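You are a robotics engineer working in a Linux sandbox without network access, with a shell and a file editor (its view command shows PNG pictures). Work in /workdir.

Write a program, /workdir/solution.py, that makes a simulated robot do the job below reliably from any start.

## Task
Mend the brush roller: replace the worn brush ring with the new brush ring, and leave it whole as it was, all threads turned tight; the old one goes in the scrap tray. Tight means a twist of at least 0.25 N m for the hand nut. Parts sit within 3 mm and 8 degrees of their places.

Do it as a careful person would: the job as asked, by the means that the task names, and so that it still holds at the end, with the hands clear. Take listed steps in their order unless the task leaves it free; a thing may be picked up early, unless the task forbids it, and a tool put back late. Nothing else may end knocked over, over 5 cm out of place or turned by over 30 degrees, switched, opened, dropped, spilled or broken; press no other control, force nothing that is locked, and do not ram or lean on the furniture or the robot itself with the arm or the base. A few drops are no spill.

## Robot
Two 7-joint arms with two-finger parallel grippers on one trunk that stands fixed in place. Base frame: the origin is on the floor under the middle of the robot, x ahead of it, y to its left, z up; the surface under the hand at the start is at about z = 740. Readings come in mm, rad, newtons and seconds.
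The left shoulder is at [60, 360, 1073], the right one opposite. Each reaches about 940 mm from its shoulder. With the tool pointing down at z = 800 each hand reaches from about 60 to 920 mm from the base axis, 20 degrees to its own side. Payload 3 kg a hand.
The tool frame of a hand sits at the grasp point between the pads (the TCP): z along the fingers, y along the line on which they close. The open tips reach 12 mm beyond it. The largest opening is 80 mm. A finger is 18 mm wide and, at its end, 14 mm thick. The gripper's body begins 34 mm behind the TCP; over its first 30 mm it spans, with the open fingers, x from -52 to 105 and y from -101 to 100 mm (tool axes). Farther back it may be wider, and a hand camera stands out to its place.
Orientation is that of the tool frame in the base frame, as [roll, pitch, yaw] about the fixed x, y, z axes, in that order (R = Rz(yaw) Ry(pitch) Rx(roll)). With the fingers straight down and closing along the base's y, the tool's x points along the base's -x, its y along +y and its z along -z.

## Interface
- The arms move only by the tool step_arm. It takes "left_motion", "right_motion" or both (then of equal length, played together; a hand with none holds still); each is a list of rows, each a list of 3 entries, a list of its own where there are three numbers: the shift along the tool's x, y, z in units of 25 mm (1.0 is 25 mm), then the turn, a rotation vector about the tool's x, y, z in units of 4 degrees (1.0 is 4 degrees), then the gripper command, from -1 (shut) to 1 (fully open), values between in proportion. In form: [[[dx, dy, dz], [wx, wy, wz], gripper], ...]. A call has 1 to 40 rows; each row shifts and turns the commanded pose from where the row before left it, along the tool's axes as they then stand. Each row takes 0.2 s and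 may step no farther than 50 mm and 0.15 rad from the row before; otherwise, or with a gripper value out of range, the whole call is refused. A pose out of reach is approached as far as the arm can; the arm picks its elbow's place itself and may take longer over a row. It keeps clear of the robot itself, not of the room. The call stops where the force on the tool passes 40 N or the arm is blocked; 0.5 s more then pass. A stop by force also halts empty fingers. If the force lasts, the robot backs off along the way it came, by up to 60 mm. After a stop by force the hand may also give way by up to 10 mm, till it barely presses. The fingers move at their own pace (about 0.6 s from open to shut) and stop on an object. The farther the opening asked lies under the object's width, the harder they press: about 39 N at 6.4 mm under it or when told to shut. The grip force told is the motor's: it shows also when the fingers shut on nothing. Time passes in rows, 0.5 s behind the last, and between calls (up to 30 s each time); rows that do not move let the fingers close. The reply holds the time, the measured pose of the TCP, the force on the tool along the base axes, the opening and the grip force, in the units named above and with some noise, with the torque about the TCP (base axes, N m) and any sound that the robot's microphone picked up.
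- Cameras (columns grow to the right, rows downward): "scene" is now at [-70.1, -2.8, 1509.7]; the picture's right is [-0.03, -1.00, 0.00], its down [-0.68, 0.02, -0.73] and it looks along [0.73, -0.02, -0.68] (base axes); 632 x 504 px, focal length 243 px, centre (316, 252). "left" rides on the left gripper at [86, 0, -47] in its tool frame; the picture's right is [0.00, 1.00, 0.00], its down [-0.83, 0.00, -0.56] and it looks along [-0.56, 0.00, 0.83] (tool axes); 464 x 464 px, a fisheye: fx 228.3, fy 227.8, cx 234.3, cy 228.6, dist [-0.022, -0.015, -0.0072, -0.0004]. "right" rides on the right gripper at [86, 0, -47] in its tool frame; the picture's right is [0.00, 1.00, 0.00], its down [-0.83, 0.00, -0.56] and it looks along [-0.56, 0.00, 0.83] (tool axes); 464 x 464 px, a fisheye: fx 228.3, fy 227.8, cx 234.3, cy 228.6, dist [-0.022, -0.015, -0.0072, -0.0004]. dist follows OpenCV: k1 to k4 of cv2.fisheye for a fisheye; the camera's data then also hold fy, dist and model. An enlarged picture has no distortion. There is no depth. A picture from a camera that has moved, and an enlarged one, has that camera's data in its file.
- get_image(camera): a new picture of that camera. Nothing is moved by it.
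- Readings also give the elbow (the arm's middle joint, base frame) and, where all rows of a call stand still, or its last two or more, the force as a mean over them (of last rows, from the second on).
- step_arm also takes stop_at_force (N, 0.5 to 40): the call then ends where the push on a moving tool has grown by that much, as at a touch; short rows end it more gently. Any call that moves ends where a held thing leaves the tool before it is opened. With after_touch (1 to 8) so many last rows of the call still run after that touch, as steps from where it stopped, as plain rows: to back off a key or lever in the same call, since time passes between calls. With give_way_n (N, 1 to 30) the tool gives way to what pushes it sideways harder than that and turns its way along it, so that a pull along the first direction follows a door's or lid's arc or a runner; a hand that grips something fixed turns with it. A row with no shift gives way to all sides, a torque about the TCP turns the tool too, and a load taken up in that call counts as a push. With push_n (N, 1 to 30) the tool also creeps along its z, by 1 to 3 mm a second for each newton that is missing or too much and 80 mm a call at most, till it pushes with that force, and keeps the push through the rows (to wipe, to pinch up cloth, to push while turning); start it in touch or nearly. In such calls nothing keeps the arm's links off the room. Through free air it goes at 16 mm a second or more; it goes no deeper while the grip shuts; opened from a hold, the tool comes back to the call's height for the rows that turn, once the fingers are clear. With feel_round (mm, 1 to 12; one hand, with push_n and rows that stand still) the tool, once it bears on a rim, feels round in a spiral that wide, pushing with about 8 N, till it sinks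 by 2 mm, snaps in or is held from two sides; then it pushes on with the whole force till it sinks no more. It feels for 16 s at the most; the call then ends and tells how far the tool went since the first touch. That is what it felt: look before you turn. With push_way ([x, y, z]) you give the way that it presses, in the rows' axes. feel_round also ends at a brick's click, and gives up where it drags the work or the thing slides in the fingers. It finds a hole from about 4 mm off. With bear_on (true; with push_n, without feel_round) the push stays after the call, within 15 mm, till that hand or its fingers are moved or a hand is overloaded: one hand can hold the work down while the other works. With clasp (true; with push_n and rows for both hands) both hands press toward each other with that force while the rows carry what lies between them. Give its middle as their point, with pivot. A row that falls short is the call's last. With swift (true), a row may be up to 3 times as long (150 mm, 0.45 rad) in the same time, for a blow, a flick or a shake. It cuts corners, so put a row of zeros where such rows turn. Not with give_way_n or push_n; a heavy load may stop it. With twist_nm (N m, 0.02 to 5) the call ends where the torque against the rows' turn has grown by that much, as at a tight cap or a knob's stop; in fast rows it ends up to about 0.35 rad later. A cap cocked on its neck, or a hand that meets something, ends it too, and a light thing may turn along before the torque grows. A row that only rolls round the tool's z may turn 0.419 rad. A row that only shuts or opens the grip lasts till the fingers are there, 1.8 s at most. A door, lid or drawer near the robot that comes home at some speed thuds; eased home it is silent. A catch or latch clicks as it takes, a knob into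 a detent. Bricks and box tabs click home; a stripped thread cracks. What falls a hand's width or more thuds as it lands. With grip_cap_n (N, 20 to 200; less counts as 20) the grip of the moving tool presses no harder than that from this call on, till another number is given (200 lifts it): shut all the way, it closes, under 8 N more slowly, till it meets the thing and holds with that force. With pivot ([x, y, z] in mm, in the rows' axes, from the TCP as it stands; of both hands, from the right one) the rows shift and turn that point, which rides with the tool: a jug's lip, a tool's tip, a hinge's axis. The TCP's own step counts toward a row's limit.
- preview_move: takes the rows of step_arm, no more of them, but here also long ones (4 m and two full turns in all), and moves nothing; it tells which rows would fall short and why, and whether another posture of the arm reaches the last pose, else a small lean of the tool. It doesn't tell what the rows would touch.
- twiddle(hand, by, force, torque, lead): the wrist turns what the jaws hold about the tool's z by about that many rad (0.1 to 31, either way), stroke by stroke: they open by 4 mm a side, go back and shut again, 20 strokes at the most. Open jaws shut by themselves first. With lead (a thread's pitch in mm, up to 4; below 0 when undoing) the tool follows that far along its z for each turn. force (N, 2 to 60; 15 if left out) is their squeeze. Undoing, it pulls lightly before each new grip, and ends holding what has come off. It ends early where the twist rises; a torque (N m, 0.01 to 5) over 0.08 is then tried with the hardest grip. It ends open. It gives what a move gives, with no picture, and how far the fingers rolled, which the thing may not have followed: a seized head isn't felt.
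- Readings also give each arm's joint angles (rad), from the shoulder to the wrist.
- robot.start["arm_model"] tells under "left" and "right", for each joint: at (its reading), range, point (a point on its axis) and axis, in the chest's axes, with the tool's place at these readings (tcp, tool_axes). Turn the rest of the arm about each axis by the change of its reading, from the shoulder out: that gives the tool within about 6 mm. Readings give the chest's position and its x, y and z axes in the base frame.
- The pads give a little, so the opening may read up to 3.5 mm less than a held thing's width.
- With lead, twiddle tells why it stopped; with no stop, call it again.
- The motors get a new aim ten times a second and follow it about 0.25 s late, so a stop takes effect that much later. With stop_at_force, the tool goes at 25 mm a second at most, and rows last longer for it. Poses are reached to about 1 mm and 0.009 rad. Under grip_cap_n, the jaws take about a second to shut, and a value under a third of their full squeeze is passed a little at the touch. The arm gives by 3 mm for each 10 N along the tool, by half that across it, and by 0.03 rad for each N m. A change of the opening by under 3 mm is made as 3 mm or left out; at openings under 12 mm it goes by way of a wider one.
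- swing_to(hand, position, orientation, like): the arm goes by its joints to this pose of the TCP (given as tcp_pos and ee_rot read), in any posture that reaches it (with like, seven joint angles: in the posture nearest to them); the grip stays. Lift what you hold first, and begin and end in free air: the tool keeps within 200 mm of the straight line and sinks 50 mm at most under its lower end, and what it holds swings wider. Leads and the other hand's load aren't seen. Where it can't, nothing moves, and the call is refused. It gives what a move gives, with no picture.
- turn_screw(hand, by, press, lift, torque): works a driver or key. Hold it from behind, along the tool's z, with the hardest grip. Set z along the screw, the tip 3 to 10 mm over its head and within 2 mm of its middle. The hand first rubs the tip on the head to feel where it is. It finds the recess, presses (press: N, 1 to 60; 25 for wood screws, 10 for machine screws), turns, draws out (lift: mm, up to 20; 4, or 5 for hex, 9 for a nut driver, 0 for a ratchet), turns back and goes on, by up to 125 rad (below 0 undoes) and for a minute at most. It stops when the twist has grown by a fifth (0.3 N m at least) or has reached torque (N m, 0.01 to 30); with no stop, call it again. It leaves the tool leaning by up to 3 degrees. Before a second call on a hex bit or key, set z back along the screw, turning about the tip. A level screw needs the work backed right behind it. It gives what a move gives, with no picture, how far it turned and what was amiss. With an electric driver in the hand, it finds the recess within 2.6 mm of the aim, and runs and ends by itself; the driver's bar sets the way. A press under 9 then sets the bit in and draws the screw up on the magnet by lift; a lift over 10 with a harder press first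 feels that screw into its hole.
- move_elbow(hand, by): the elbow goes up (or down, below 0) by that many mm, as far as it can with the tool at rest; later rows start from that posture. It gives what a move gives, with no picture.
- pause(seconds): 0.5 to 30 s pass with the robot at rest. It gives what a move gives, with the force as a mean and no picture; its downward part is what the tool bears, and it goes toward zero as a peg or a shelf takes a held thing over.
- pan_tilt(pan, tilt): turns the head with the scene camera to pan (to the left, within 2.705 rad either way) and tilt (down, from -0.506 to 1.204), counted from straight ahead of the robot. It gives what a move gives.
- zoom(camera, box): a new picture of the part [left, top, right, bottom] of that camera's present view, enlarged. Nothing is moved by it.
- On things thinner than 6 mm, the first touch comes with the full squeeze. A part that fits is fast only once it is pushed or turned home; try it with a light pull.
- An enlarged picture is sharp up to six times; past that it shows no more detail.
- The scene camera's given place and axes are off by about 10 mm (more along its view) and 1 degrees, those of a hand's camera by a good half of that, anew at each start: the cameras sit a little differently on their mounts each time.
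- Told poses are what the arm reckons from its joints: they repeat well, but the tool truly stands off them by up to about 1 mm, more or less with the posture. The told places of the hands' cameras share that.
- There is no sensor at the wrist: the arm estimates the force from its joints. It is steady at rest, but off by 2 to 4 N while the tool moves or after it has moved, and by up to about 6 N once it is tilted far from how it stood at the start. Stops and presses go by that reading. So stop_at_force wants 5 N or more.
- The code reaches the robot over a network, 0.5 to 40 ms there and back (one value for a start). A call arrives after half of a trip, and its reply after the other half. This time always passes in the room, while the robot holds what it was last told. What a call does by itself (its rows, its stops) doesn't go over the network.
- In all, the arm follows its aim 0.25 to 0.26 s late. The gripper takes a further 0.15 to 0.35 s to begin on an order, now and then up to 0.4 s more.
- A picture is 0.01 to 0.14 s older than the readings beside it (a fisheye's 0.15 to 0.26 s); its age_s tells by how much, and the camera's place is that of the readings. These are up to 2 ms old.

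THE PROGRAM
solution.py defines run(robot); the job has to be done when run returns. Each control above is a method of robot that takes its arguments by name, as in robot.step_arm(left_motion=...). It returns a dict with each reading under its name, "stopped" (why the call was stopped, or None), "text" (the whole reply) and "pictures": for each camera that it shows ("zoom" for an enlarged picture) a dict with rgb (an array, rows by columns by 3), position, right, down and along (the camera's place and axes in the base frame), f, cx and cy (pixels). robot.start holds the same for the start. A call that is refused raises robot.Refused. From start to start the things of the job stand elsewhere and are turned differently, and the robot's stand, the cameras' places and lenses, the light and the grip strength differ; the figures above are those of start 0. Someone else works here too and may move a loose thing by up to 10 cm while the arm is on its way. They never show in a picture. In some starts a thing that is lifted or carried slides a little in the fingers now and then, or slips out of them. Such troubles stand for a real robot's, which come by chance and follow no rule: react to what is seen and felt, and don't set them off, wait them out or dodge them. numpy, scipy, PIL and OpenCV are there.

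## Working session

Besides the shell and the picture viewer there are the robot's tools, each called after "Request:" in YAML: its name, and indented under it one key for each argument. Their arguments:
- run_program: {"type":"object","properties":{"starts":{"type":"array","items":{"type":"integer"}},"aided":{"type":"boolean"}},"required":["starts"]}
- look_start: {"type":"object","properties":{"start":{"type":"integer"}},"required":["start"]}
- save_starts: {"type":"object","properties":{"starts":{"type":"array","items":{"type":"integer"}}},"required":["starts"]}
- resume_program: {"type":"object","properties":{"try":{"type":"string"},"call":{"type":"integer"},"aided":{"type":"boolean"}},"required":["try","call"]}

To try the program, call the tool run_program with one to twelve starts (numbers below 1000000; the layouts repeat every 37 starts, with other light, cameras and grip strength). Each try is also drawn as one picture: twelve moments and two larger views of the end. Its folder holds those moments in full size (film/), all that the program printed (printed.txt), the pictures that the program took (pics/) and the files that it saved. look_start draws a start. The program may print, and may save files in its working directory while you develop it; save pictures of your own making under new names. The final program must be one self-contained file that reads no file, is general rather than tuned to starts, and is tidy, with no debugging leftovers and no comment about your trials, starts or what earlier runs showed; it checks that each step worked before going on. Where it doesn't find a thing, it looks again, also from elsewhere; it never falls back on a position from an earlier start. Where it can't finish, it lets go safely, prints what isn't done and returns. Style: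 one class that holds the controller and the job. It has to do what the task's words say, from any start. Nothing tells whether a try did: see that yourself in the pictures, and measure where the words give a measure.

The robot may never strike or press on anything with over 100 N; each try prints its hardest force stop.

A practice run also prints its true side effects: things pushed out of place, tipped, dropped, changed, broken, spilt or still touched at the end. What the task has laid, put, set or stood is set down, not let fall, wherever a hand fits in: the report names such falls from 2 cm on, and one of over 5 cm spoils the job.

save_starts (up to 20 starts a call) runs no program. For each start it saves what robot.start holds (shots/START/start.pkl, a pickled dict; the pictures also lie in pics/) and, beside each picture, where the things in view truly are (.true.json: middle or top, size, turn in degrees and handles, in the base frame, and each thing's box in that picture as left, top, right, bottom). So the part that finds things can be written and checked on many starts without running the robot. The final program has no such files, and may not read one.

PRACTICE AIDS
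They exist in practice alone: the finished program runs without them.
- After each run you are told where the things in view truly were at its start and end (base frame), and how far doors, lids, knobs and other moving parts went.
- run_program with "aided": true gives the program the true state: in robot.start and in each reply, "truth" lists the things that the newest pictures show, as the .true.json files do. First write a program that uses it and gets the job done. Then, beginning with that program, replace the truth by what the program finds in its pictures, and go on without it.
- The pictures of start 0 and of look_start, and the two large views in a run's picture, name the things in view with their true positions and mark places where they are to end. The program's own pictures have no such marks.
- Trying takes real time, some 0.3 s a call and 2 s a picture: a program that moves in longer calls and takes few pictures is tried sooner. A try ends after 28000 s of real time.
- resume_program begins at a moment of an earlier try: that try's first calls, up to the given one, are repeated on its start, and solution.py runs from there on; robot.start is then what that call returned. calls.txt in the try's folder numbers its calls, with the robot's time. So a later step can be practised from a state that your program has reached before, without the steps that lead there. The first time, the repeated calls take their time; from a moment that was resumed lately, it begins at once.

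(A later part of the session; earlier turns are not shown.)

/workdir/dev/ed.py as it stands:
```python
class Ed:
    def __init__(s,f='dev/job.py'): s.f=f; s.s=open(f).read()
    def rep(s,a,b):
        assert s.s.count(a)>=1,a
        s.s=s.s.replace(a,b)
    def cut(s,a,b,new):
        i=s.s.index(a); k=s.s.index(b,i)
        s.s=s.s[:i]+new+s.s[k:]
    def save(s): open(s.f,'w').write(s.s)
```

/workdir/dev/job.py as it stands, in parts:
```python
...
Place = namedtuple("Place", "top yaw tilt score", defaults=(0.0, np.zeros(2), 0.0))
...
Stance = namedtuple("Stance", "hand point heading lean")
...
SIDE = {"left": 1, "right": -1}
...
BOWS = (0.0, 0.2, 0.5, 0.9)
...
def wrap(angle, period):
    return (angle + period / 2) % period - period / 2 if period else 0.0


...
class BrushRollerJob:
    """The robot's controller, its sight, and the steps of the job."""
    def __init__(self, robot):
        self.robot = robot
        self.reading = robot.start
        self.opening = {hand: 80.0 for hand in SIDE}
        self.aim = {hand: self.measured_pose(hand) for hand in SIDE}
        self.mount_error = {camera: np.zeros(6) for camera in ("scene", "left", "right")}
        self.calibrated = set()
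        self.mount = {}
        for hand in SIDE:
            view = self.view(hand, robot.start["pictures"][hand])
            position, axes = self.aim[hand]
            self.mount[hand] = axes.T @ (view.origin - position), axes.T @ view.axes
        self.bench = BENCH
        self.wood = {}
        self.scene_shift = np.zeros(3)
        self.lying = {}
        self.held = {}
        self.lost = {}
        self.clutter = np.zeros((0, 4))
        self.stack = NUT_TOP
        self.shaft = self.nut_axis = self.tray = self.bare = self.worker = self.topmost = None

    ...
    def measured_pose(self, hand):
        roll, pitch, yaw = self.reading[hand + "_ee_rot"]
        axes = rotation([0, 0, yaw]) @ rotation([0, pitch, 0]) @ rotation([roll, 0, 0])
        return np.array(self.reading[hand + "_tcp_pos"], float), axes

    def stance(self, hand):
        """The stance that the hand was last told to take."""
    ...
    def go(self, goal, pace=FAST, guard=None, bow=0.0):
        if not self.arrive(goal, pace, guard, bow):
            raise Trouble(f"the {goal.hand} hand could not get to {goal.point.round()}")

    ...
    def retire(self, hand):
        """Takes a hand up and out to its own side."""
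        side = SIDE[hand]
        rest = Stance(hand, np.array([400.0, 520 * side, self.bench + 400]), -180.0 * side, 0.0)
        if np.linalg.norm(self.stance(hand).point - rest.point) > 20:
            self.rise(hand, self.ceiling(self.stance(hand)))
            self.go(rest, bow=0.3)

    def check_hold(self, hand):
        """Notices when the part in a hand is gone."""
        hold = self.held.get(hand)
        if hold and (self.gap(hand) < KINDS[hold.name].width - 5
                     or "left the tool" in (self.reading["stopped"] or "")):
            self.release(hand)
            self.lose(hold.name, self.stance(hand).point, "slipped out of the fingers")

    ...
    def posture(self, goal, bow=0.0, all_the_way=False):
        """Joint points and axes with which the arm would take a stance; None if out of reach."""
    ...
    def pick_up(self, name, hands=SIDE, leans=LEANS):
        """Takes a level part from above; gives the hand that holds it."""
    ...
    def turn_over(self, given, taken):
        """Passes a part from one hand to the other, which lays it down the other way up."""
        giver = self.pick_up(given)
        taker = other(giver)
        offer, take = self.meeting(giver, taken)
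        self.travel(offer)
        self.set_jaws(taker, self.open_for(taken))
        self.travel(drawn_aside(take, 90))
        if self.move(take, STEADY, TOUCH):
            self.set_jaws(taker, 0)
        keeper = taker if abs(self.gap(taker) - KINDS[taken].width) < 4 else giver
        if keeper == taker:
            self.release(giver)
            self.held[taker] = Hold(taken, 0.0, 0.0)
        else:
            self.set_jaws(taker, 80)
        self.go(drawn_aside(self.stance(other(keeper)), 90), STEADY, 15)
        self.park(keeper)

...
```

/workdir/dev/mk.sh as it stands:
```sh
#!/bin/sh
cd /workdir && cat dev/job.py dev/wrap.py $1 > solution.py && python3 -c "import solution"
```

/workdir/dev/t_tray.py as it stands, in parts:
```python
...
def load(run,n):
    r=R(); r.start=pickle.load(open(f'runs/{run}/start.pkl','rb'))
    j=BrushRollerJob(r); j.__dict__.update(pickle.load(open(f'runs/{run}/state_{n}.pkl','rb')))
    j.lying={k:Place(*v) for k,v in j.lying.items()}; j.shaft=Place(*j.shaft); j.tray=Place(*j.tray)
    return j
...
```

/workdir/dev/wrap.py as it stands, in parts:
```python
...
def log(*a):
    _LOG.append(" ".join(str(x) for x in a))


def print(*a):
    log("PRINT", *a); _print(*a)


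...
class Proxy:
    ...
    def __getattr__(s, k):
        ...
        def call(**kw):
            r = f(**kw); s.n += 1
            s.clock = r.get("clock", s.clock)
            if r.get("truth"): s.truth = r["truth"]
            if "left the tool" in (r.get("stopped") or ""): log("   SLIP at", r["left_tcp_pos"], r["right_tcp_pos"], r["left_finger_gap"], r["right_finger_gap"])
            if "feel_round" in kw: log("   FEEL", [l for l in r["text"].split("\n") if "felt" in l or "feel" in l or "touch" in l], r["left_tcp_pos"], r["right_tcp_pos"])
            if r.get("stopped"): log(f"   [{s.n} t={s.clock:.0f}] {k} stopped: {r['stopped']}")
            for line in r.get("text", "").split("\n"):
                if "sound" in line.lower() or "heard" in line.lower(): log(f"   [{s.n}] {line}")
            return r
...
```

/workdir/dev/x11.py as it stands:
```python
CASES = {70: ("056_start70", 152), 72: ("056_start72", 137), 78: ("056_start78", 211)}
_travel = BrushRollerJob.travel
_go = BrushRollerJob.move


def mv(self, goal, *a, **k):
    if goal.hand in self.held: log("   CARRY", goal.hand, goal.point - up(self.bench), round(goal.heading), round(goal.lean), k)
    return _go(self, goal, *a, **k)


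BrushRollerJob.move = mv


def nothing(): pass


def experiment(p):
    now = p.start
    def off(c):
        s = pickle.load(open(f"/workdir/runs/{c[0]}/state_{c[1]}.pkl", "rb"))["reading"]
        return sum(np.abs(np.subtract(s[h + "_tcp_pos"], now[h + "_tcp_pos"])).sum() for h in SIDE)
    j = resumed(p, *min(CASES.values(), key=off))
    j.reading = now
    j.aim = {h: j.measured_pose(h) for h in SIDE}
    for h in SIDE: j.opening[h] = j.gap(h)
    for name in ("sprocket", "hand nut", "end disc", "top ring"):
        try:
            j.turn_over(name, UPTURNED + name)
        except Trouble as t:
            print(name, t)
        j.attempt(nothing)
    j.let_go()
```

Request:
resume_program:
  try: "runs/059_start72"
  call: 335
  aided: true

```text
start 72: the program ran to its end; ended at 943 s after 0 calls; force stops 0; side effects: end disc is still touched; picture: runs/060_start72/film.png
truly, at the start (base frame, mm): brush ring middle [747.0, 40.0, 790.0], turned -90.0 degrees; brush ring middle [722.0, 272.0, 756.0], turned -164.0 degrees; brush ring middle [747.0, 40.0, 878.0], turned -90.0 degrees; end disc middle [747.0, 40.0, 902.0], turned -90.0 degrees; sprocket middle [747.0, 40.0, 920.0], turned -90.0 degrees; hand nut middle [747.0, 40.0, 941.0], turned -90.0 degrees; worn brush ring middle [747.0, 40.0, 834.0], turned -90.0 degrees; scrap tray top [723.0, -185.0, 744.0], turned -125.0 degrees
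truly, at the end (base frame, mm): brush ring middle [747.0, 40.0, 790.0], turned -90.0 degrees; spacer middle [747.0, 40.0, 812.0], turned -90.0 degrees; brush ring middle [722.0, 272.0, 756.0], turned -164.0 degrees; spacer middle [466.0, 220.0, 746.0], turned -90.0 degrees; brush ring middle [567.0, 179.0, 756.0], turned -90.0 degrees; end disc middle [527.0, -39.0, 748.0], turned -90.0 degrees; sprocket middle [473.0, 61.0, 750.0], turned -94.0 degrees; hand nut middle [558.0, 38.0, 751.0], turned 93.0 degrees; worn brush ring middle [506.0, -180.0, 756.0], turned -90.0 degrees; scrap tray top [723.0, -185.0, 744.0], turned -125.0 degrees; scrap tray middle [723.0, -185.0, 757.0], turned -125.0 degrees
[Stance(hand='left', point=array([ 401.3,  519.6, 1173.5]), heading=np.float64(-180.09061145177307), lean=np.float64(0.11459335112919386)), Stance(hand='right', point=array([525.3, -39.6, 752.1]), heading=np.float64(181.12240657809753), lean=np.float64(-0.2864789478757577))]
END 137 calls, clock 0 cpu 33
```

```bash
cd /workdir && sed 's/array//g' runs/060_start72/log.txt | cut -c1-330
```

```text
PRINT [Stance(hand='left', point=([ 401.3,  519.6, 1173.5]), heading=np.float64(-180.09061145177307), lean=np.float64(0.11459335112919386)), Stance(hand='right', point=([525.3, -39.6, 752.1]), heading=np.float64(181.12240657809753), lean=np.float64(-0.2864789478757577))]
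right end disc [([507., -40.]), ([547., -20.]), ([567.,   0.]), ([587.,  40.]), ([ 507., -300.]), ([547., 300.]), ([ 487., -320.]), ([ 467., -300.]), ([ 507., -340.]), ([527., 340.]), ([567., 300.]), ([487., 360.]), ([467., 340.]), ([ 447., -300.]), ([ 567., -360.]), ([ 587., -360.]), ([507., 380.]), ([ 527., -380.]), ([ 587., -
   150 rrr... rrr... rrr... rrr... ccc... rrr... ccc... ccc... ccc... rrr... rrr..c rrr... rrr... ccc... ccc... ccc... rrr... ccc... ccc... rrrc.c
   200 rrr... rrr... rrr... rrr... ccc... rrr... ccc... ccc... ccc... rrr... rrr..c rrr... rrr... ccc... ccc... ccc... rrr... ccc... ccc... rrrc.c
   262.0 rrr... rrr... rrr... rrr... ccc... rrr... ccc... ccc... ccc... rrr... rrr... rrr... rrr... ccc... ccc... ccc... rrr... ccc... ccc... rrr...
right upturned end disc [([507., -40.]), ([547., -20.]), ([567.,   0.]), ([587.,  40.]), ([ 507., -300.]), ([547., 300.]), ([ 487., -320.]), ([ 467., -300.]), ([ 507., -340.]), ([527., 340.]), ([567., 300.]), ([487., 360.]), ([467., 340.]), ([ 447., -300.]), ([ 567., -360.]), ([ 587., -360.]), ([507., 380.]), ([ 527., -380.]), (
   150 rrr... rrr... rrr... rrr... ccc... rrrr.c ccc... ccc... ccc... rrr... rrr..c rrr... rrr... ccc... ccc... ccc... rrr... ccc... ccc... rrrccc
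   200 rrr... rrr... rrr... rrr... ccc... rrr..c ccc... ccc... ccc... rrr... rrr..c rrr... rrr... ccc... ccc... ccc... rrr... ccc... ccc... rrrccc
   262.0 rrr... rrr... rrr... rrr... ccc... rrr... ccc... ccc... ccc... rrr... rrr... rrr... rrr... ccc... ccc... ccc... rrr... ccc... ccc... rrr.cc
left upturned end disc [([507., -40.]), ([547., -20.]), ([567.,   0.]), ([587.,  40.]), ([ 507., -300.]), ([547., 300.]), ([ 487., -320.]), ([ 467., -300.]), ([ 507., -340.]), ([527., 340.]), ([567., 300.]), ([487., 360.]), ([467., 340.]), ([ 447., -300.]), ([ 567., -360.]), ([ 587., -360.]), ([507., 380.]), ([ 527., -380.]), ([
   150 ...rrr ...rrr ...rrr ...rrr ...ccc ...rrr ...ccc ...ccc ...ccc ...rrr ..crrr ...rrr ...rrr ...ccc ...ccc ...ccc ...rrr ...ccc ...ccc c.crrr
   200 ...rrr ...rrr ...rrr ...rrr ...ccc ...rrr ...ccc ...ccc ...ccc ...rrr ..crrr ...rrr ...rrr ...ccc ...ccc ...ccc ...rrr ...ccc ...ccc c.crrr
   262.0 ...rrr ...rrr ...rrr ...rrr ...ccc ...rrr ...ccc ...ccc ...ccc ...rrr ...rrr ...rrr ...rrr ...ccc ...ccc ...ccc ...rrr ...ccc ...ccc ...rrr
right upturned top ring [([527., -40.]), ([567., 160.]), ([567., 180.]), ([607., 120.]), ([587., 200.]), ([567., 240.]), ([567., 260.]), ([ 487., -320.]), ([ 467., -300.]), ([ 547., -320.]), ([ 487., -340.]), ([ 547., -340.]), ([ 567., -340.]), ([507., 360.]), ([ 527., -360.]), ([547., 360.]), ([587., 280.]), ([447., 320.]), ([ 
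   150 rrr... ...... ...... .....c r...cc rr.... rr.... ccc... rcc... ccc... ccc... ccc... ccc... rrr... ccc... rrr.cc rrrccc rrr... ccc... ccc...
   200 ...... ...... ...... .....c r...cc rr.... rr.... f.c... rrc... ffc... .cc... fcc... fcc... rrr... fcc... rrr.cc rrrc.c rrr... ccc... ccc...
   262.0 ...... ...... ...... ...... r..... r..... rr.... f.c... ...... ffc... ..c... ffc... ffc... rrr... fcc... rrr... rr.... rrr... fcc... .cc...
left upturned top ring [([527., -40.]), ([567., 160.]), ([567., 180.]), ([607., 120.]), ([587., 200.]), ([567., 240.]), ([567., 260.]), ([ 487., -320.]), ([ 467., -300.]), ([ 547., -320.]), ([ 487., -340.]), ([ 547., -340.]), ([ 567., -340.]), ([507., 360.]), ([ 527., -360.]), ([547., 360.]), ([587., 280.]), ([447., 320.]), ([ 5
   150 ...rrr ...rrr ...rrr ...rrr ...rrr ...rrr ...rrr ...ccc ...ccc ...ccc ...ccc ...ccc ...ccc ..crrr ...ccc .ccrrr ..crrr ...rrr ...ccc ...ccc
   200 ...rrr ...rrr ...rrr ...rrr ...rrr ...rrr ...rrr ...ccc ...ccc ...ccc ...ccc ...ccc ...ccc ...rrr ...ccc .ccrrr ...rrr ...rrr ...ccc ...ccc
   262.0 ...rrr ...rrr ...rrr ...rrr ...rrr ...rrr ...rrr ...ccc ...ccc ...ccc ...ccc ...ccc ...ccc ...rrr ...ccc ...rrr ...rrr ...rrr ...ccc ...ccc
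PRINT END 137 calls, clock 0 cpu 33
```

```bash
cd /workdir && cat > dev/t_meet.py <<'E'
import sys, pickle, numpy as np, glob
sys.path.insert(0,'dev')
from job import *
from t_tray import load
np.set_printoptions(precision=2, suppress=True, linewidth=200)
j=load('059_start72',335) if False else None
class R: pass
r=R(); r.start=pickle.load(open('runs/056_start72/start.pkl','rb'))
print(np.array(r.start['arm_model']['right']['range']).T)
for n in (162,265,335,372):
    j=BrushRollerJob(r); j.__dict__.update(pickle.load(open(f'runs/059_start72/state_{n}.pkl','rb')))
    j.lying={k:Place(*v) for k,v in j.lying.items()}; j.shaft=Place(*j.shaft); j.tray=Place(*j.tray)
    for h in SIDE:
        goal=Stance(h,np.array([507.,-40,940]),-90.*SIDE[h],90.)
        print(n,h,j.stance(h).point,round(j.stance(h).heading),round(j.stance(h).lean),np.array(j.reading[h+'_joint angles']),j.reading[h+'_elbow'],[j.posture(goal,b) is not None for b in BOWS])
E
python dev/t_meet.py
```

```text
[[-2.86 -1.73 -2.86  0.1  -2.86 -0.58 -3.65]
 [ 2.86  1.73  2.86  3.04  2.86  3.12  2.08]]
162 left [ 400.    520.   1140.83] -180 0 [-0.14 -0.6  -0.25  2.44 -0.14  1.29 -0.3 ] [-54.1, 364.0, 1379.0] [True, True, True, True]
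162 right [487.3  59.4 819. ] 180 0 [ 0.72  0.53  0.06  2.03 -0.05  0.59  0.81] [231.1, -205.1, 1304.9] [True, True, True, True]
265 left [ 400.    520.   1140.83] -180 0 [-1.1  -0.69  0.53  2.43  0.34  1.35 -0.75] [32.0, 210.9, 1361.9] [True, True, True, True]
265 right [566.59  59.72 800.4 ] 180 0 [ 1.21  0.81 -0.57  1.74  0.61  0.77  0.33] [200.1, -117.1, 1240.1] [True, True, True, True]
335 left [ 398.99  519.99 1141.  ] -180 0 [-2.43  0.97  2.31  2.39 -0.65  1.55  0.18] [-75.1, 556.0, 1297.1] [True, True, True, True]
335 right [525.99 -39.57 754.83] 180 0 [ 2.72 -1.07 -2.12  2.02 -1.27  0.9   1.35] [361.0, -417.0, 1185.9] [False, False, False, False]
372 left [586.98 100.   847.83] -180 0 [-1.78 -0.72  2.2   2.03  0.82  0.83 -0.07] [176.0, 134.1, 1277.9] [True, True, True, True]
372 right [ 401.7  -521.38 1139.3 ] 180 0 [ 1.07 -1.35 -0.9   2.34 -0.92  1.86  0.45] [-25.1, -652.1, 1191.9] [False, False, False, False]
```

```bash
cd /workdir && cat > dev/t_drift.py <<'E'
import sys, pickle, numpy as np, glob
np.set_printoptions(precision=1, suppress=True, linewidth=200)
for run in sorted(glob.glob(sys.argv[1])):
    S=sorted(glob.glob(run+'/state_*.pkl'),key=lambda p:int(p.split('_')[-1][:-4]))
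    if not S: continue
    out=[]
    for h in ('left','right'):
        Q=np.array([pickle.load(open(s,'rb'))['reading'][h+'_joint angles'] for s in S])
        w=pickle.load(open(S[0],'rb'))['worker']
        out.append(('W ' if w==h else '  ')+' '.join(f'{q:4.1f}' for q in Q[:,2]))
    print(run[5:].ljust(12),' | '.join(out))
E
python dev/t_drift.py 'runs/05[56]*'
```

```text
055_start57  W  0.3  0.0  0.1  0.3  0.3  0.1  0.4  0.1 -0.3  0.1  0.1  0.2  0.2  0.2 -0.0 |   -0.3 -0.3 -0.3 -0.3 -0.3 -0.3 -0.3 -0.3  0.0 -0.3 -0.3 -0.3 -0.3 -0.3 -0.3
055_start59    -0.2 -0.2 -0.2 -0.2 -0.2 -0.2 -0.2 -0.2 -0.2 -0.5 -0.5 -0.5 -0.5 -0.5 -0.5 | W  0.2  0.3  0.4  0.5  0.3  0.5  0.2  0.3  0.1  0.2  0.2  0.3  0.3  0.3 -0.4
055_start60  W  0.3  0.1  0.2  0.3 -0.2  0.3  0.3  0.1 -0.4 -0.0  0.0  0.0  0.1  0.1  0.3 |   -0.3 -0.3 -0.3 -0.3 -0.3 -0.3 -0.3 -0.3 -0.1 -0.4 -0.4 -0.4 -0.4 -0.4 -0.4
055_start61  W  0.3  0.0 -0.0  0.2 -0.1  0.2  0.3  0.0 -0.4  0.1  0.1  0.2  0.2  0.2  0.1 |   -0.4 -0.3 -0.3 -0.3 -0.3 -0.3 -0.3 -0.3 -0.0 -0.4 -0.4 -0.4 -0.4 -0.4 -0.4
055_start62  W  0.2  0.1 -0.0  0.2 -0.1 -0.2  0.2 -0.0 -0.4  0.0  0.0  0.0  0.0  0.1  0.1 |   -0.3 -0.3 -0.3 -0.3 -0.3 -0.3 -0.3 -0.3 -0.0 -0.3 -0.3 -0.3 -0.3 -0.3 -0.3
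055_start63  W  0.4  0.1  0.0  0.2 -0.1  0.3  0.3  0.1 -0.4  0.1  0.1  0.1  0.2  0.2  0.1 |   -0.4 -0.4 -0.4 -0.4 -0.4 -0.4 -0.4 -0.4 -0.1 -0.4 -0.4 -0.4 -0.4 -0.4 -0.4
055_start64  W  0.3  0.0  0.1  0.3  0.3 -0.0  0.3  0.0 -0.4  0.0  0.1  0.1  0.1  0.1  0.1 |   -0.3 -0.3 -0.3 -0.3 -0.3 -0.3 -0.3 -0.3 -0.0 -0.3 -0.3 -0.3 -0.3 -0.3 -0.3
055_start65  W  0.3  0.0  0.1  0.3  0.3  0.1  0.4  0.1 -0.3  0.1  0.1  0.1  0.1  0.2 -0.0 |   -0.3 -0.3 -0.3 -0.3 -0.3 -0.3 -0.3 -0.3 -0.1 -0.3 -0.3 -0.3 -0.3 -0.3 -0.3
055_start66    -0.3 -0.3 -0.3 -0.3 -0.3 -0.3 -0.3 -0.3 -0.3 -0.3 -0.3 -0.3 -0.3 -0.3 -0.3 | W  0.2  0.4  0.4  0.6  0.6  0.4  0.3  0.5  0.3  0.6  0.6  0.6  0.6  0.6  0.1
055_start67    -0.3 -0.3 -0.3 -0.3 -0.3 -0.3 -0.3 -0.3 -0.3 -0.6 -0.6 -0.6 -0.6 -0.6 -0.6 | W  0.4  0.1  0.2  0.5  0.2  0.6  0.1  0.3  0.1  0.3  0.2  0.3  0.3  0.3  0.0
055_start68    -0.4 -0.4 -0.4 -0.4 -0.4 -0.4 -0.4 -0.4 -0.4 -0.5 -0.5 -0.5 -0.5 -0.5 -0.5 | W  0.2  0.4  0.5  0.6  0.7  0.3  0.1  0.4  0.3  0.5  0.5  0.5  0.5  0.5  0.1
055_start69  W  0.3  0.1  0.1  0.3  0.0  0.3  0.4  0.2 -0.3  0.1  0.2  0.2  0.2  0.2  0.1 |   -0.3 -0.3 -0.3 -0.3 -0.3 -0.3 -0.3 -0.3 -0.0 -0.3 -0.3 -0.3 -0.3 -0.3 -0.3
056_start70  W  0.3  0.1  0.1  0.3  0.4  0.1  0.3  0.1 -0.4  0.5  0.5  0.6  0.5 |   -0.3 -0.3 -0.3 -0.3 -0.3 -0.3 -0.3 -0.3 -0.2 -0.4 -0.4 -0.4 -0.4
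056_start71  W  0.3  0.0  0.1  0.3  0.1  0.0  0.4  0.1 -0.3  0.1  0.1  0.1  0.1  0.1 -0.0 |   -0.4 -0.4 -0.4 -0.4 -0.4 -0.4 -0.4 -0.4 -0.1 -0.4 -0.4 -0.4 -0.4 -0.4 -0.4
056_start72  W  0.3  0.2  0.0  0.2 -0.0 -0.1  0.3 -0.0 -0.4 -0.0 -0.0  0.1  0.1  0.1  0.0 |   -0.3 -0.3 -0.3 -0.3 -0.3 -0.3 -0.3 -0.3  0.0 -0.3 -0.3 -0.3 -0.3 -0.3 -0.4
056_start73    -0.3 -0.3 -0.3 -0.3 -0.3 -0.3 -0.3 -0.3 -0.3 -0.6 -0.6 -0.6 -0.6 -0.6 -0.6 | W  0.4  0.6  0.7  0.9  0.6  0.8  0.6  0.9  0.6  0.8  0.9  0.9  0.9  0.9  0.2
056_start74  W  0.3  0.1  0.0  0.3 -0.1  0.1  0.2  0.0 -0.4  0.0  0.0  0.0  0.1  0.1  0.1 |   -0.3 -0.3 -0.3 -0.3 -0.3 -0.3 -0.3 -0.3 -0.0 -0.4 -0.4 -0.4 -0.4 -0.4 -0.3
056_start75  W  0.2  0.0 -0.1  0.1 -0.2  0.1  0.2 -0.1 -0.4 -0.1 -0.0 -0.0  0.0  0.0  0.2 |   -0.3 -0.3 -0.3 -0.3 -0.3 -0.3 -0.3 -0.3  0.2 -0.2 -0.2 -0.2 -0.2 -0.2 -0.2
056_start76    -0.4 -0.4 -0.4 -0.4 -0.4 -0.4 -0.4 -0.4 -0.4 -0.7 -0.7 -0.7 -0.7 -0.7 -0.6 | W  0.3  0.5  0.6  0.7  0.9  0.7  0.5  0.7  0.6  0.7  0.7  0.8  0.7  0.8  0.1
056_start77    -0.5 -0.5 -0.5 -0.5 -0.5 -0.5 -0.5 -0.5 -0.5 -0.5 -0.5 -0.5 -0.5 -0.5 -0.5 | W  0.1  0.8  0.7  1.0  0.6  0.6  0.5  0.8  0.5  0.8  0.8  0.8  0.9  1.0  0.1
056_start78    -0.3  0.3 -0.3 -0.3 -0.3 -0.3 -0.3 -0.3 -0.3 -0.4 -0.4 -0.4 -0.4 -0.4 -0.4 | W  0.3 -0.2  0.3  0.5  0.5  0.3  0.1  0.3  0.0  0.3  0.3  0.3  0.3  0.3  0.1
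056_start79    -0.3 -0.3 -0.3 -0.3 -0.3 -0.3 -0.3 -0.3 -0.3 -0.5 -0.5 -0.5 -0.5 -0.5 -0.5 | W  0.3  0.6  0.7  0.8  1.0  0.9  0.8  0.9  0.7  0.9  1.0  0.9  0.9  1.0  0.2
056_start80  W  0.3  0.1  0.0  0.2  0.0  0.3  0.4  0.1 -0.3  0.1  0.1  0.1  0.2  0.2  0.2 |   -0.3 -0.3 -0.3 -0.3 -0.3 -0.3 -0.3 -0.3 -0.1 -0.4 -0.4 -0.4 -0.4 -0.4 -0.4
056_start81    -0.3 -0.3 -0.3 -0.3 -0.3 -0.3 -0.3 -0.3 -0.3 -0.3 -0.3 -0.3 -0.3 -0.3 -0.3 | W  0.4  0.3  0.3  0.5  0.2  0.2  0.1  0.3  0.0  0.3  0.3  0.3  0.3  0.3  0.1
```

```bash
cd /workdir && cat > /tmp/e3.py <<'E'
import sys; sys.path.insert(0,'dev')
from ed import Ed
e=Ed()
e.rep('''        """Takes a hand up and out to its own side."""
''','''        """Takes a hand up and out to its own side, and unwinds its arm if that has got twisted."""
''')
e.rep('''            self.go(rest, bow=0.3)
''','''            self.go(rest, bow=0.3)
        joints = self.reading[hand + "_joint angles"]
        plain = self.rest_posture.setdefault(hand, joints)
        if np.abs(np.subtract(joints, plain)).max() > 1:
            with suppress(self.robot.Refused):
                self.reading = self.robot.swing_to(hand=hand, position=self.reading[hand + "_tcp_pos"],
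                                                   orientation=self.reading[hand + "_ee_rot"], like=plain)
                self.aim[hand] = self.measured_pose(hand)
''')
e.rep('''        self.calibrated = set()
''','''        self.calibrated = set()
        self.rest_posture = {}
''')
e.rep('''        giver = self.pick_up(given)
''','''        for hand in SIDE:
            self.retire(hand)
        giver = self.pick_up(given)
''')
e.save()
e=Ed('dev/wrap.py')
e.rep('''            if r.get("stopped"):''','''            if k == "swing_to": log("   SWING", kw["hand"], kw["like"], "->", r[kw["hand"] + "_joint angles"], r[kw["hand"] + "_tcp_pos"], kw["position"])
            if r.get("stopped"):''')
e.save()
E
python /tmp/e3.py; awk 'length>106' dev/job.py; python - <<'E'
import pickle,glob,numpy as np
np.set_printoptions(precision=1, suppress=True, linewidth=200)
for run in sorted(glob.glob('/workdir/runs/056*')):
    S=sorted(glob.glob(run+'/state_*.pkl'),key=lambda p:int(p.split('_')[-1][:-4]))
    s=[pickle.load(open(x,'rb')) for x in S]; o='left' if s[0]['worker']=='right' else 'right'
    print(run[-7:],o,np.array(s[0]['reading'][o+'_joint angles']),np.array(s[-2]['reading'][o+'_joint angles']), type(s[0]['reading'][o+'_joint angles']),type(s[0]['reading'][o+'_tcp_pos']))
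E
cat >> dev/x11.py <<'E'


_resumed = resumed


def resumed(*a):
    j = _resumed(*a)
    j.rest_posture = {"left": [-0.14, -0.6, -0.25, 2.44, -0.14, 1.29, -0.3], "right": [0.14, -0.6, 0.25, 2.44, 0.14, 1.29, 0.3]}
    return j
E
sed -i 's/for name in ("sprocket", "hand nut", "end disc", "top ring"):/for name in ("sprocket", "hand nut", "sprocket", "hand nut", "sprocket"):/' dev/x11.py; sh dev/mk.sh dev/x11.py
```

```text
start70 right [-0.1 -0.6 -0.3  2.4 -0.2  1.3 -0.3] [ 0.1 -0.6 -0.4  2.4 -0.2  1.3 -0.2] <class 'list'> <class 'list'>
start71 right [ 0.  -0.6 -0.4  2.4 -0.2  1.3 -0.2] [ 0.1 -0.7 -0.4  2.4 -0.3  1.3 -0.2] <class 'list'> <class 'list'>
start72 right [-0.1 -0.6 -0.3  2.4 -0.2  1.3 -0.3] [-0.1 -0.6 -0.3  2.4 -0.2  1.3 -0.3] <class 'list'> <class 'list'>
start73 left [-0.1 -0.6 -0.3  2.4 -0.2  1.3 -0.3] [ 0.3 -0.7 -0.6  2.4 -0.4  1.4 -0.1] <class 'list'> <class 'list'>
start74 right [-0.1 -0.6 -0.3  2.4 -0.2  1.3 -0.3] [-0.  -0.6 -0.4  2.4 -0.2  1.3 -0.2] <class 'list'> <class 'list'>
start75 right [-0.  -0.6 -0.3  2.4 -0.2  1.3 -0.3] [-0.2 -0.6 -0.2  2.4 -0.1  1.3 -0.3] <class 'list'> <class 'list'>
start76 left [-0.  -0.6 -0.4  2.4 -0.2  1.3 -0.2] [ 0.4 -0.8 -0.7  2.4 -0.4  1.4 -0. ] <class 'list'> <class 'list'>
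start77 left [ 0.2 -0.7 -0.5  2.4 -0.3  1.3 -0.2] [ 0.1 -0.7 -0.5  2.4 -0.3  1.3 -0.2] <class 'list'> <class 'list'>
start78 left [-0.  -0.6 -0.3  2.4 -0.2  1.3 -0.3] [ 0.1 -0.6 -0.4  2.4 -0.3  1.3 -0.2] <class 'list'> <class 'list'>
start79 left [-0.1 -0.6 -0.3  2.4 -0.2  1.3 -0.3] [ 0.2 -0.7 -0.5  2.4 -0.4  1.3 -0.1] <class 'list'> <class 'list'>
start80 right [-0.1 -0.6 -0.3  2.4 -0.2  1.3 -0.3] [ 0.  -0.6 -0.4  2.4 -0.2  1.3 -0.2] <class 'list'> <class 'list'>
start81 left [-0.1 -0.6 -0.3  2.4 -0.2  1.3 -0.3] [-0.  -0.6 -0.3  2.4 -0.2  1.3 -0.3] <class 'list'> <class 'list'>
```

Request:
resume_program:
  try: "runs/056_start72"
  call: 137
  aided: true

```text
start 72: the program ran to its end; ended at 1615 s after 442 calls; force stops 0; side effects: none; picture: runs/061_start72/film.png
truly, at the start (base frame, mm): brush ring middle [747.0, 40.0, 790.0], turned -90.0 degrees; brush ring middle [722.0, 272.0, 756.0], turned -164.0 degrees; brush ring middle [747.0, 40.0, 878.0], turned -90.0 degrees; end disc middle [747.0, 40.0, 902.0], turned -90.0 degrees; sprocket middle [747.0, 40.0, 920.0], turned -90.0 degrees; hand nut middle [747.0, 40.0, 941.0], turned -90.0 degrees; worn brush ring middle [747.0, 40.0, 834.0], turned -90.0 degrees; scrap tray top [723.0, -185.0, 744.0], turned -125.0 degrees
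truly, at the end (base frame, mm): brush ring middle [747.0, 40.0, 790.0], turned -90.0 degrees; spacer middle [747.0, 40.0, 812.0], turned -90.0 degrees; brush ring middle [722.0, 272.0, 756.0], turned -164.0 degrees; spacer middle [466.0, 220.0, 746.0], turned -90.0 degrees; brush ring middle [567.0, 179.0, 756.0], turned -90.0 degrees; end disc middle [527.0, -39.0, 748.0], turned -90.0 degrees; sprocket middle [487.0, 61.0, 750.0], turned -89.0 degrees; hand nut middle [590.0, 40.0, 751.0], turned 35.0 degrees; worn brush ring middle [506.0, -180.0, 756.0], turned -90.0 degrees; scrap tray top [723.0, -185.0, 744.0], turned -125.0 degrees
trying again: the hand nut slipped out of the fingers
trying again: the upturned sprocket slipped out of the fingers
hand nut the upturned hand nut slipped out of the fingers
END 579 calls, clock 1615.0 cpu 26
```

```bash
cd /workdir && grep -E "turn_over|meeting|SWING|SLIP|TROUBLE|heard|SHORT|PRINT" runs/061_start72/log.txt | sed 's/np.float64//g; s/array//g' | cut -c1-230 | head -150; grep swing runs/061_start72/calls.txt
```

```text
[137 t=0] turn_over sprocket upturned sprocket
[147 t=492] meeting left upturned sprocket
[203 t=622] turn_over upturned sprocket sprocket
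[213 t=647] meeting left sprocket
[235 t=710] turn_over hand nut upturned hand nut
[245 t=736] meeting left upturned hand nut
   SWING left [-0.14, -0.6, -0.25, 2.44, -0.14, 1.29, -0.3] -> [-0.145, -0.6, -0.243, 2.438, -0.14, 1.295, -0.304] [398.9, 519.5, 1145.1] [399.5, 519.4, 1144.8]
[267 t=802] turn_over upturned hand nut hand nut
   SWING right [0.14, -0.6, 0.25, 2.44, 0.14, 1.29, 0.3] -> [-0.103, -0.593, -0.278, 2.431, -0.159, 1.29, -0.293] [403.3, -520.6, 1144.0] [403.0, -520.5, 1144.3]
[278 t=829] meeting left hand nut
   SLIP at [400.5, 519.1, 1146.0] [566.5, 69.9, 952.0] 49.6 19.8
   [291] heard: thud
      set_down TROUBLE the hand nut slipped out of the fingers
      park TROUBLE the hand nut slipped out of the fingers
      turn_over TROUBLE the hand nut slipped out of the fingers
PRINT trying again: the hand nut slipped out of the fingers
   SWING left [-0.14, -0.6, -0.25, 2.44, -0.14, 1.29, -0.3] -> [-0.143, -0.6, -0.246, 2.44, -0.147, 1.293, -0.304] [398.5, 520.2, 1143.9] [398.7, 520.3, 1144.1]
[355 t=1011] turn_over sprocket upturned sprocket
[366 t=1040] meeting left upturned sprocket
[387 t=1101] turn_over upturned sprocket sprocket
   SWING right [0.14, -0.6, 0.25, 2.44, 0.14, 1.29, 0.3] -> [-0.099, -0.602, -0.284, 2.433, -0.161, 1.3, -0.295] [399.8, -520.6, 1145.1] [399.6, -520.2, 1145.9]
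[398 t=1128] meeting left sprocket
   SLIP at [484.6, 61.7, 858.6] [399.7, -520.6, 1146.3] 0.3 78.1
      turn_over TROUBLE the upturned sprocket slipped out of the fingers
PRINT trying again: the upturned sprocket slipped out of the fingers
[410 t=1145] turn_over upturned sprocket sprocket
[420 t=1168] meeting left sprocket
   SWING left [-0.14, -0.6, -0.25, 2.44, -0.14, 1.29, -0.3] -> [-0.14, -0.595, -0.246, 2.433, -0.145, 1.297, -0.304] [400.5, 520.3, 1145.6] [400.0, 520.5, 1145.8]
[443 t=1236] turn_over hand nut upturned hand nut
[453 t=1259] meeting left upturned hand nut
   SLIP at [401.2, 521.0, 1145.2] [585.8, 41.0, 975.4] 61.4 0.0
   [467] heard: thud
      set_down TROUBLE the upturned hand nut slipped out of the fingers
      park TROUBLE the upturned hand nut slipped out of the fingers
      turn_over TROUBLE the upturned hand nut slipped out of the fingers
PRINT hand nut the upturned hand nut slipped out of the fingers
[478 t=1331] turn_over upturned hand nut hand nut
[488 t=1356] meeting left hand nut
[510 t=1418] turn_over sprocket upturned sprocket
   SWING right [0.14, -0.6, 0.25, 2.44, 0.14, 1.29, 0.3] -> [-0.099, -0.6, -0.284, 2.436, -0.161, 1.293, -0.297] [400.2, -520.7, 1143.6] [400.0, -520.6, 1143.7]
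[521 t=1449] meeting left upturned sprocket
   SWING left [-0.14, -0.6, -0.25, 2.44, -0.14, 1.29, -0.3] -> [-0.145, -0.593, -0.246, 2.438, -0.138, 1.288, -0.311] [400.3, 520.6, 1142.9] [400.1, 520.7, 1143.1]
[543 t=1515] turn_over upturned sprocket sprocket
[553 t=1540] meeting left sprocket
PRINT END 579 calls, clock 1615.0 cpu 26
258 782.3 s swing_to
270 813.9 s swing_to
339 973.3 s swing_to
390 1112.6 s swing_to
433 1215.3 s swing_to
513 1433.3 s swing_to
534 1496.0 s swing_to
```

```bash
cd /workdir && sh dev/mk.sh
```

```text
(no output)
```

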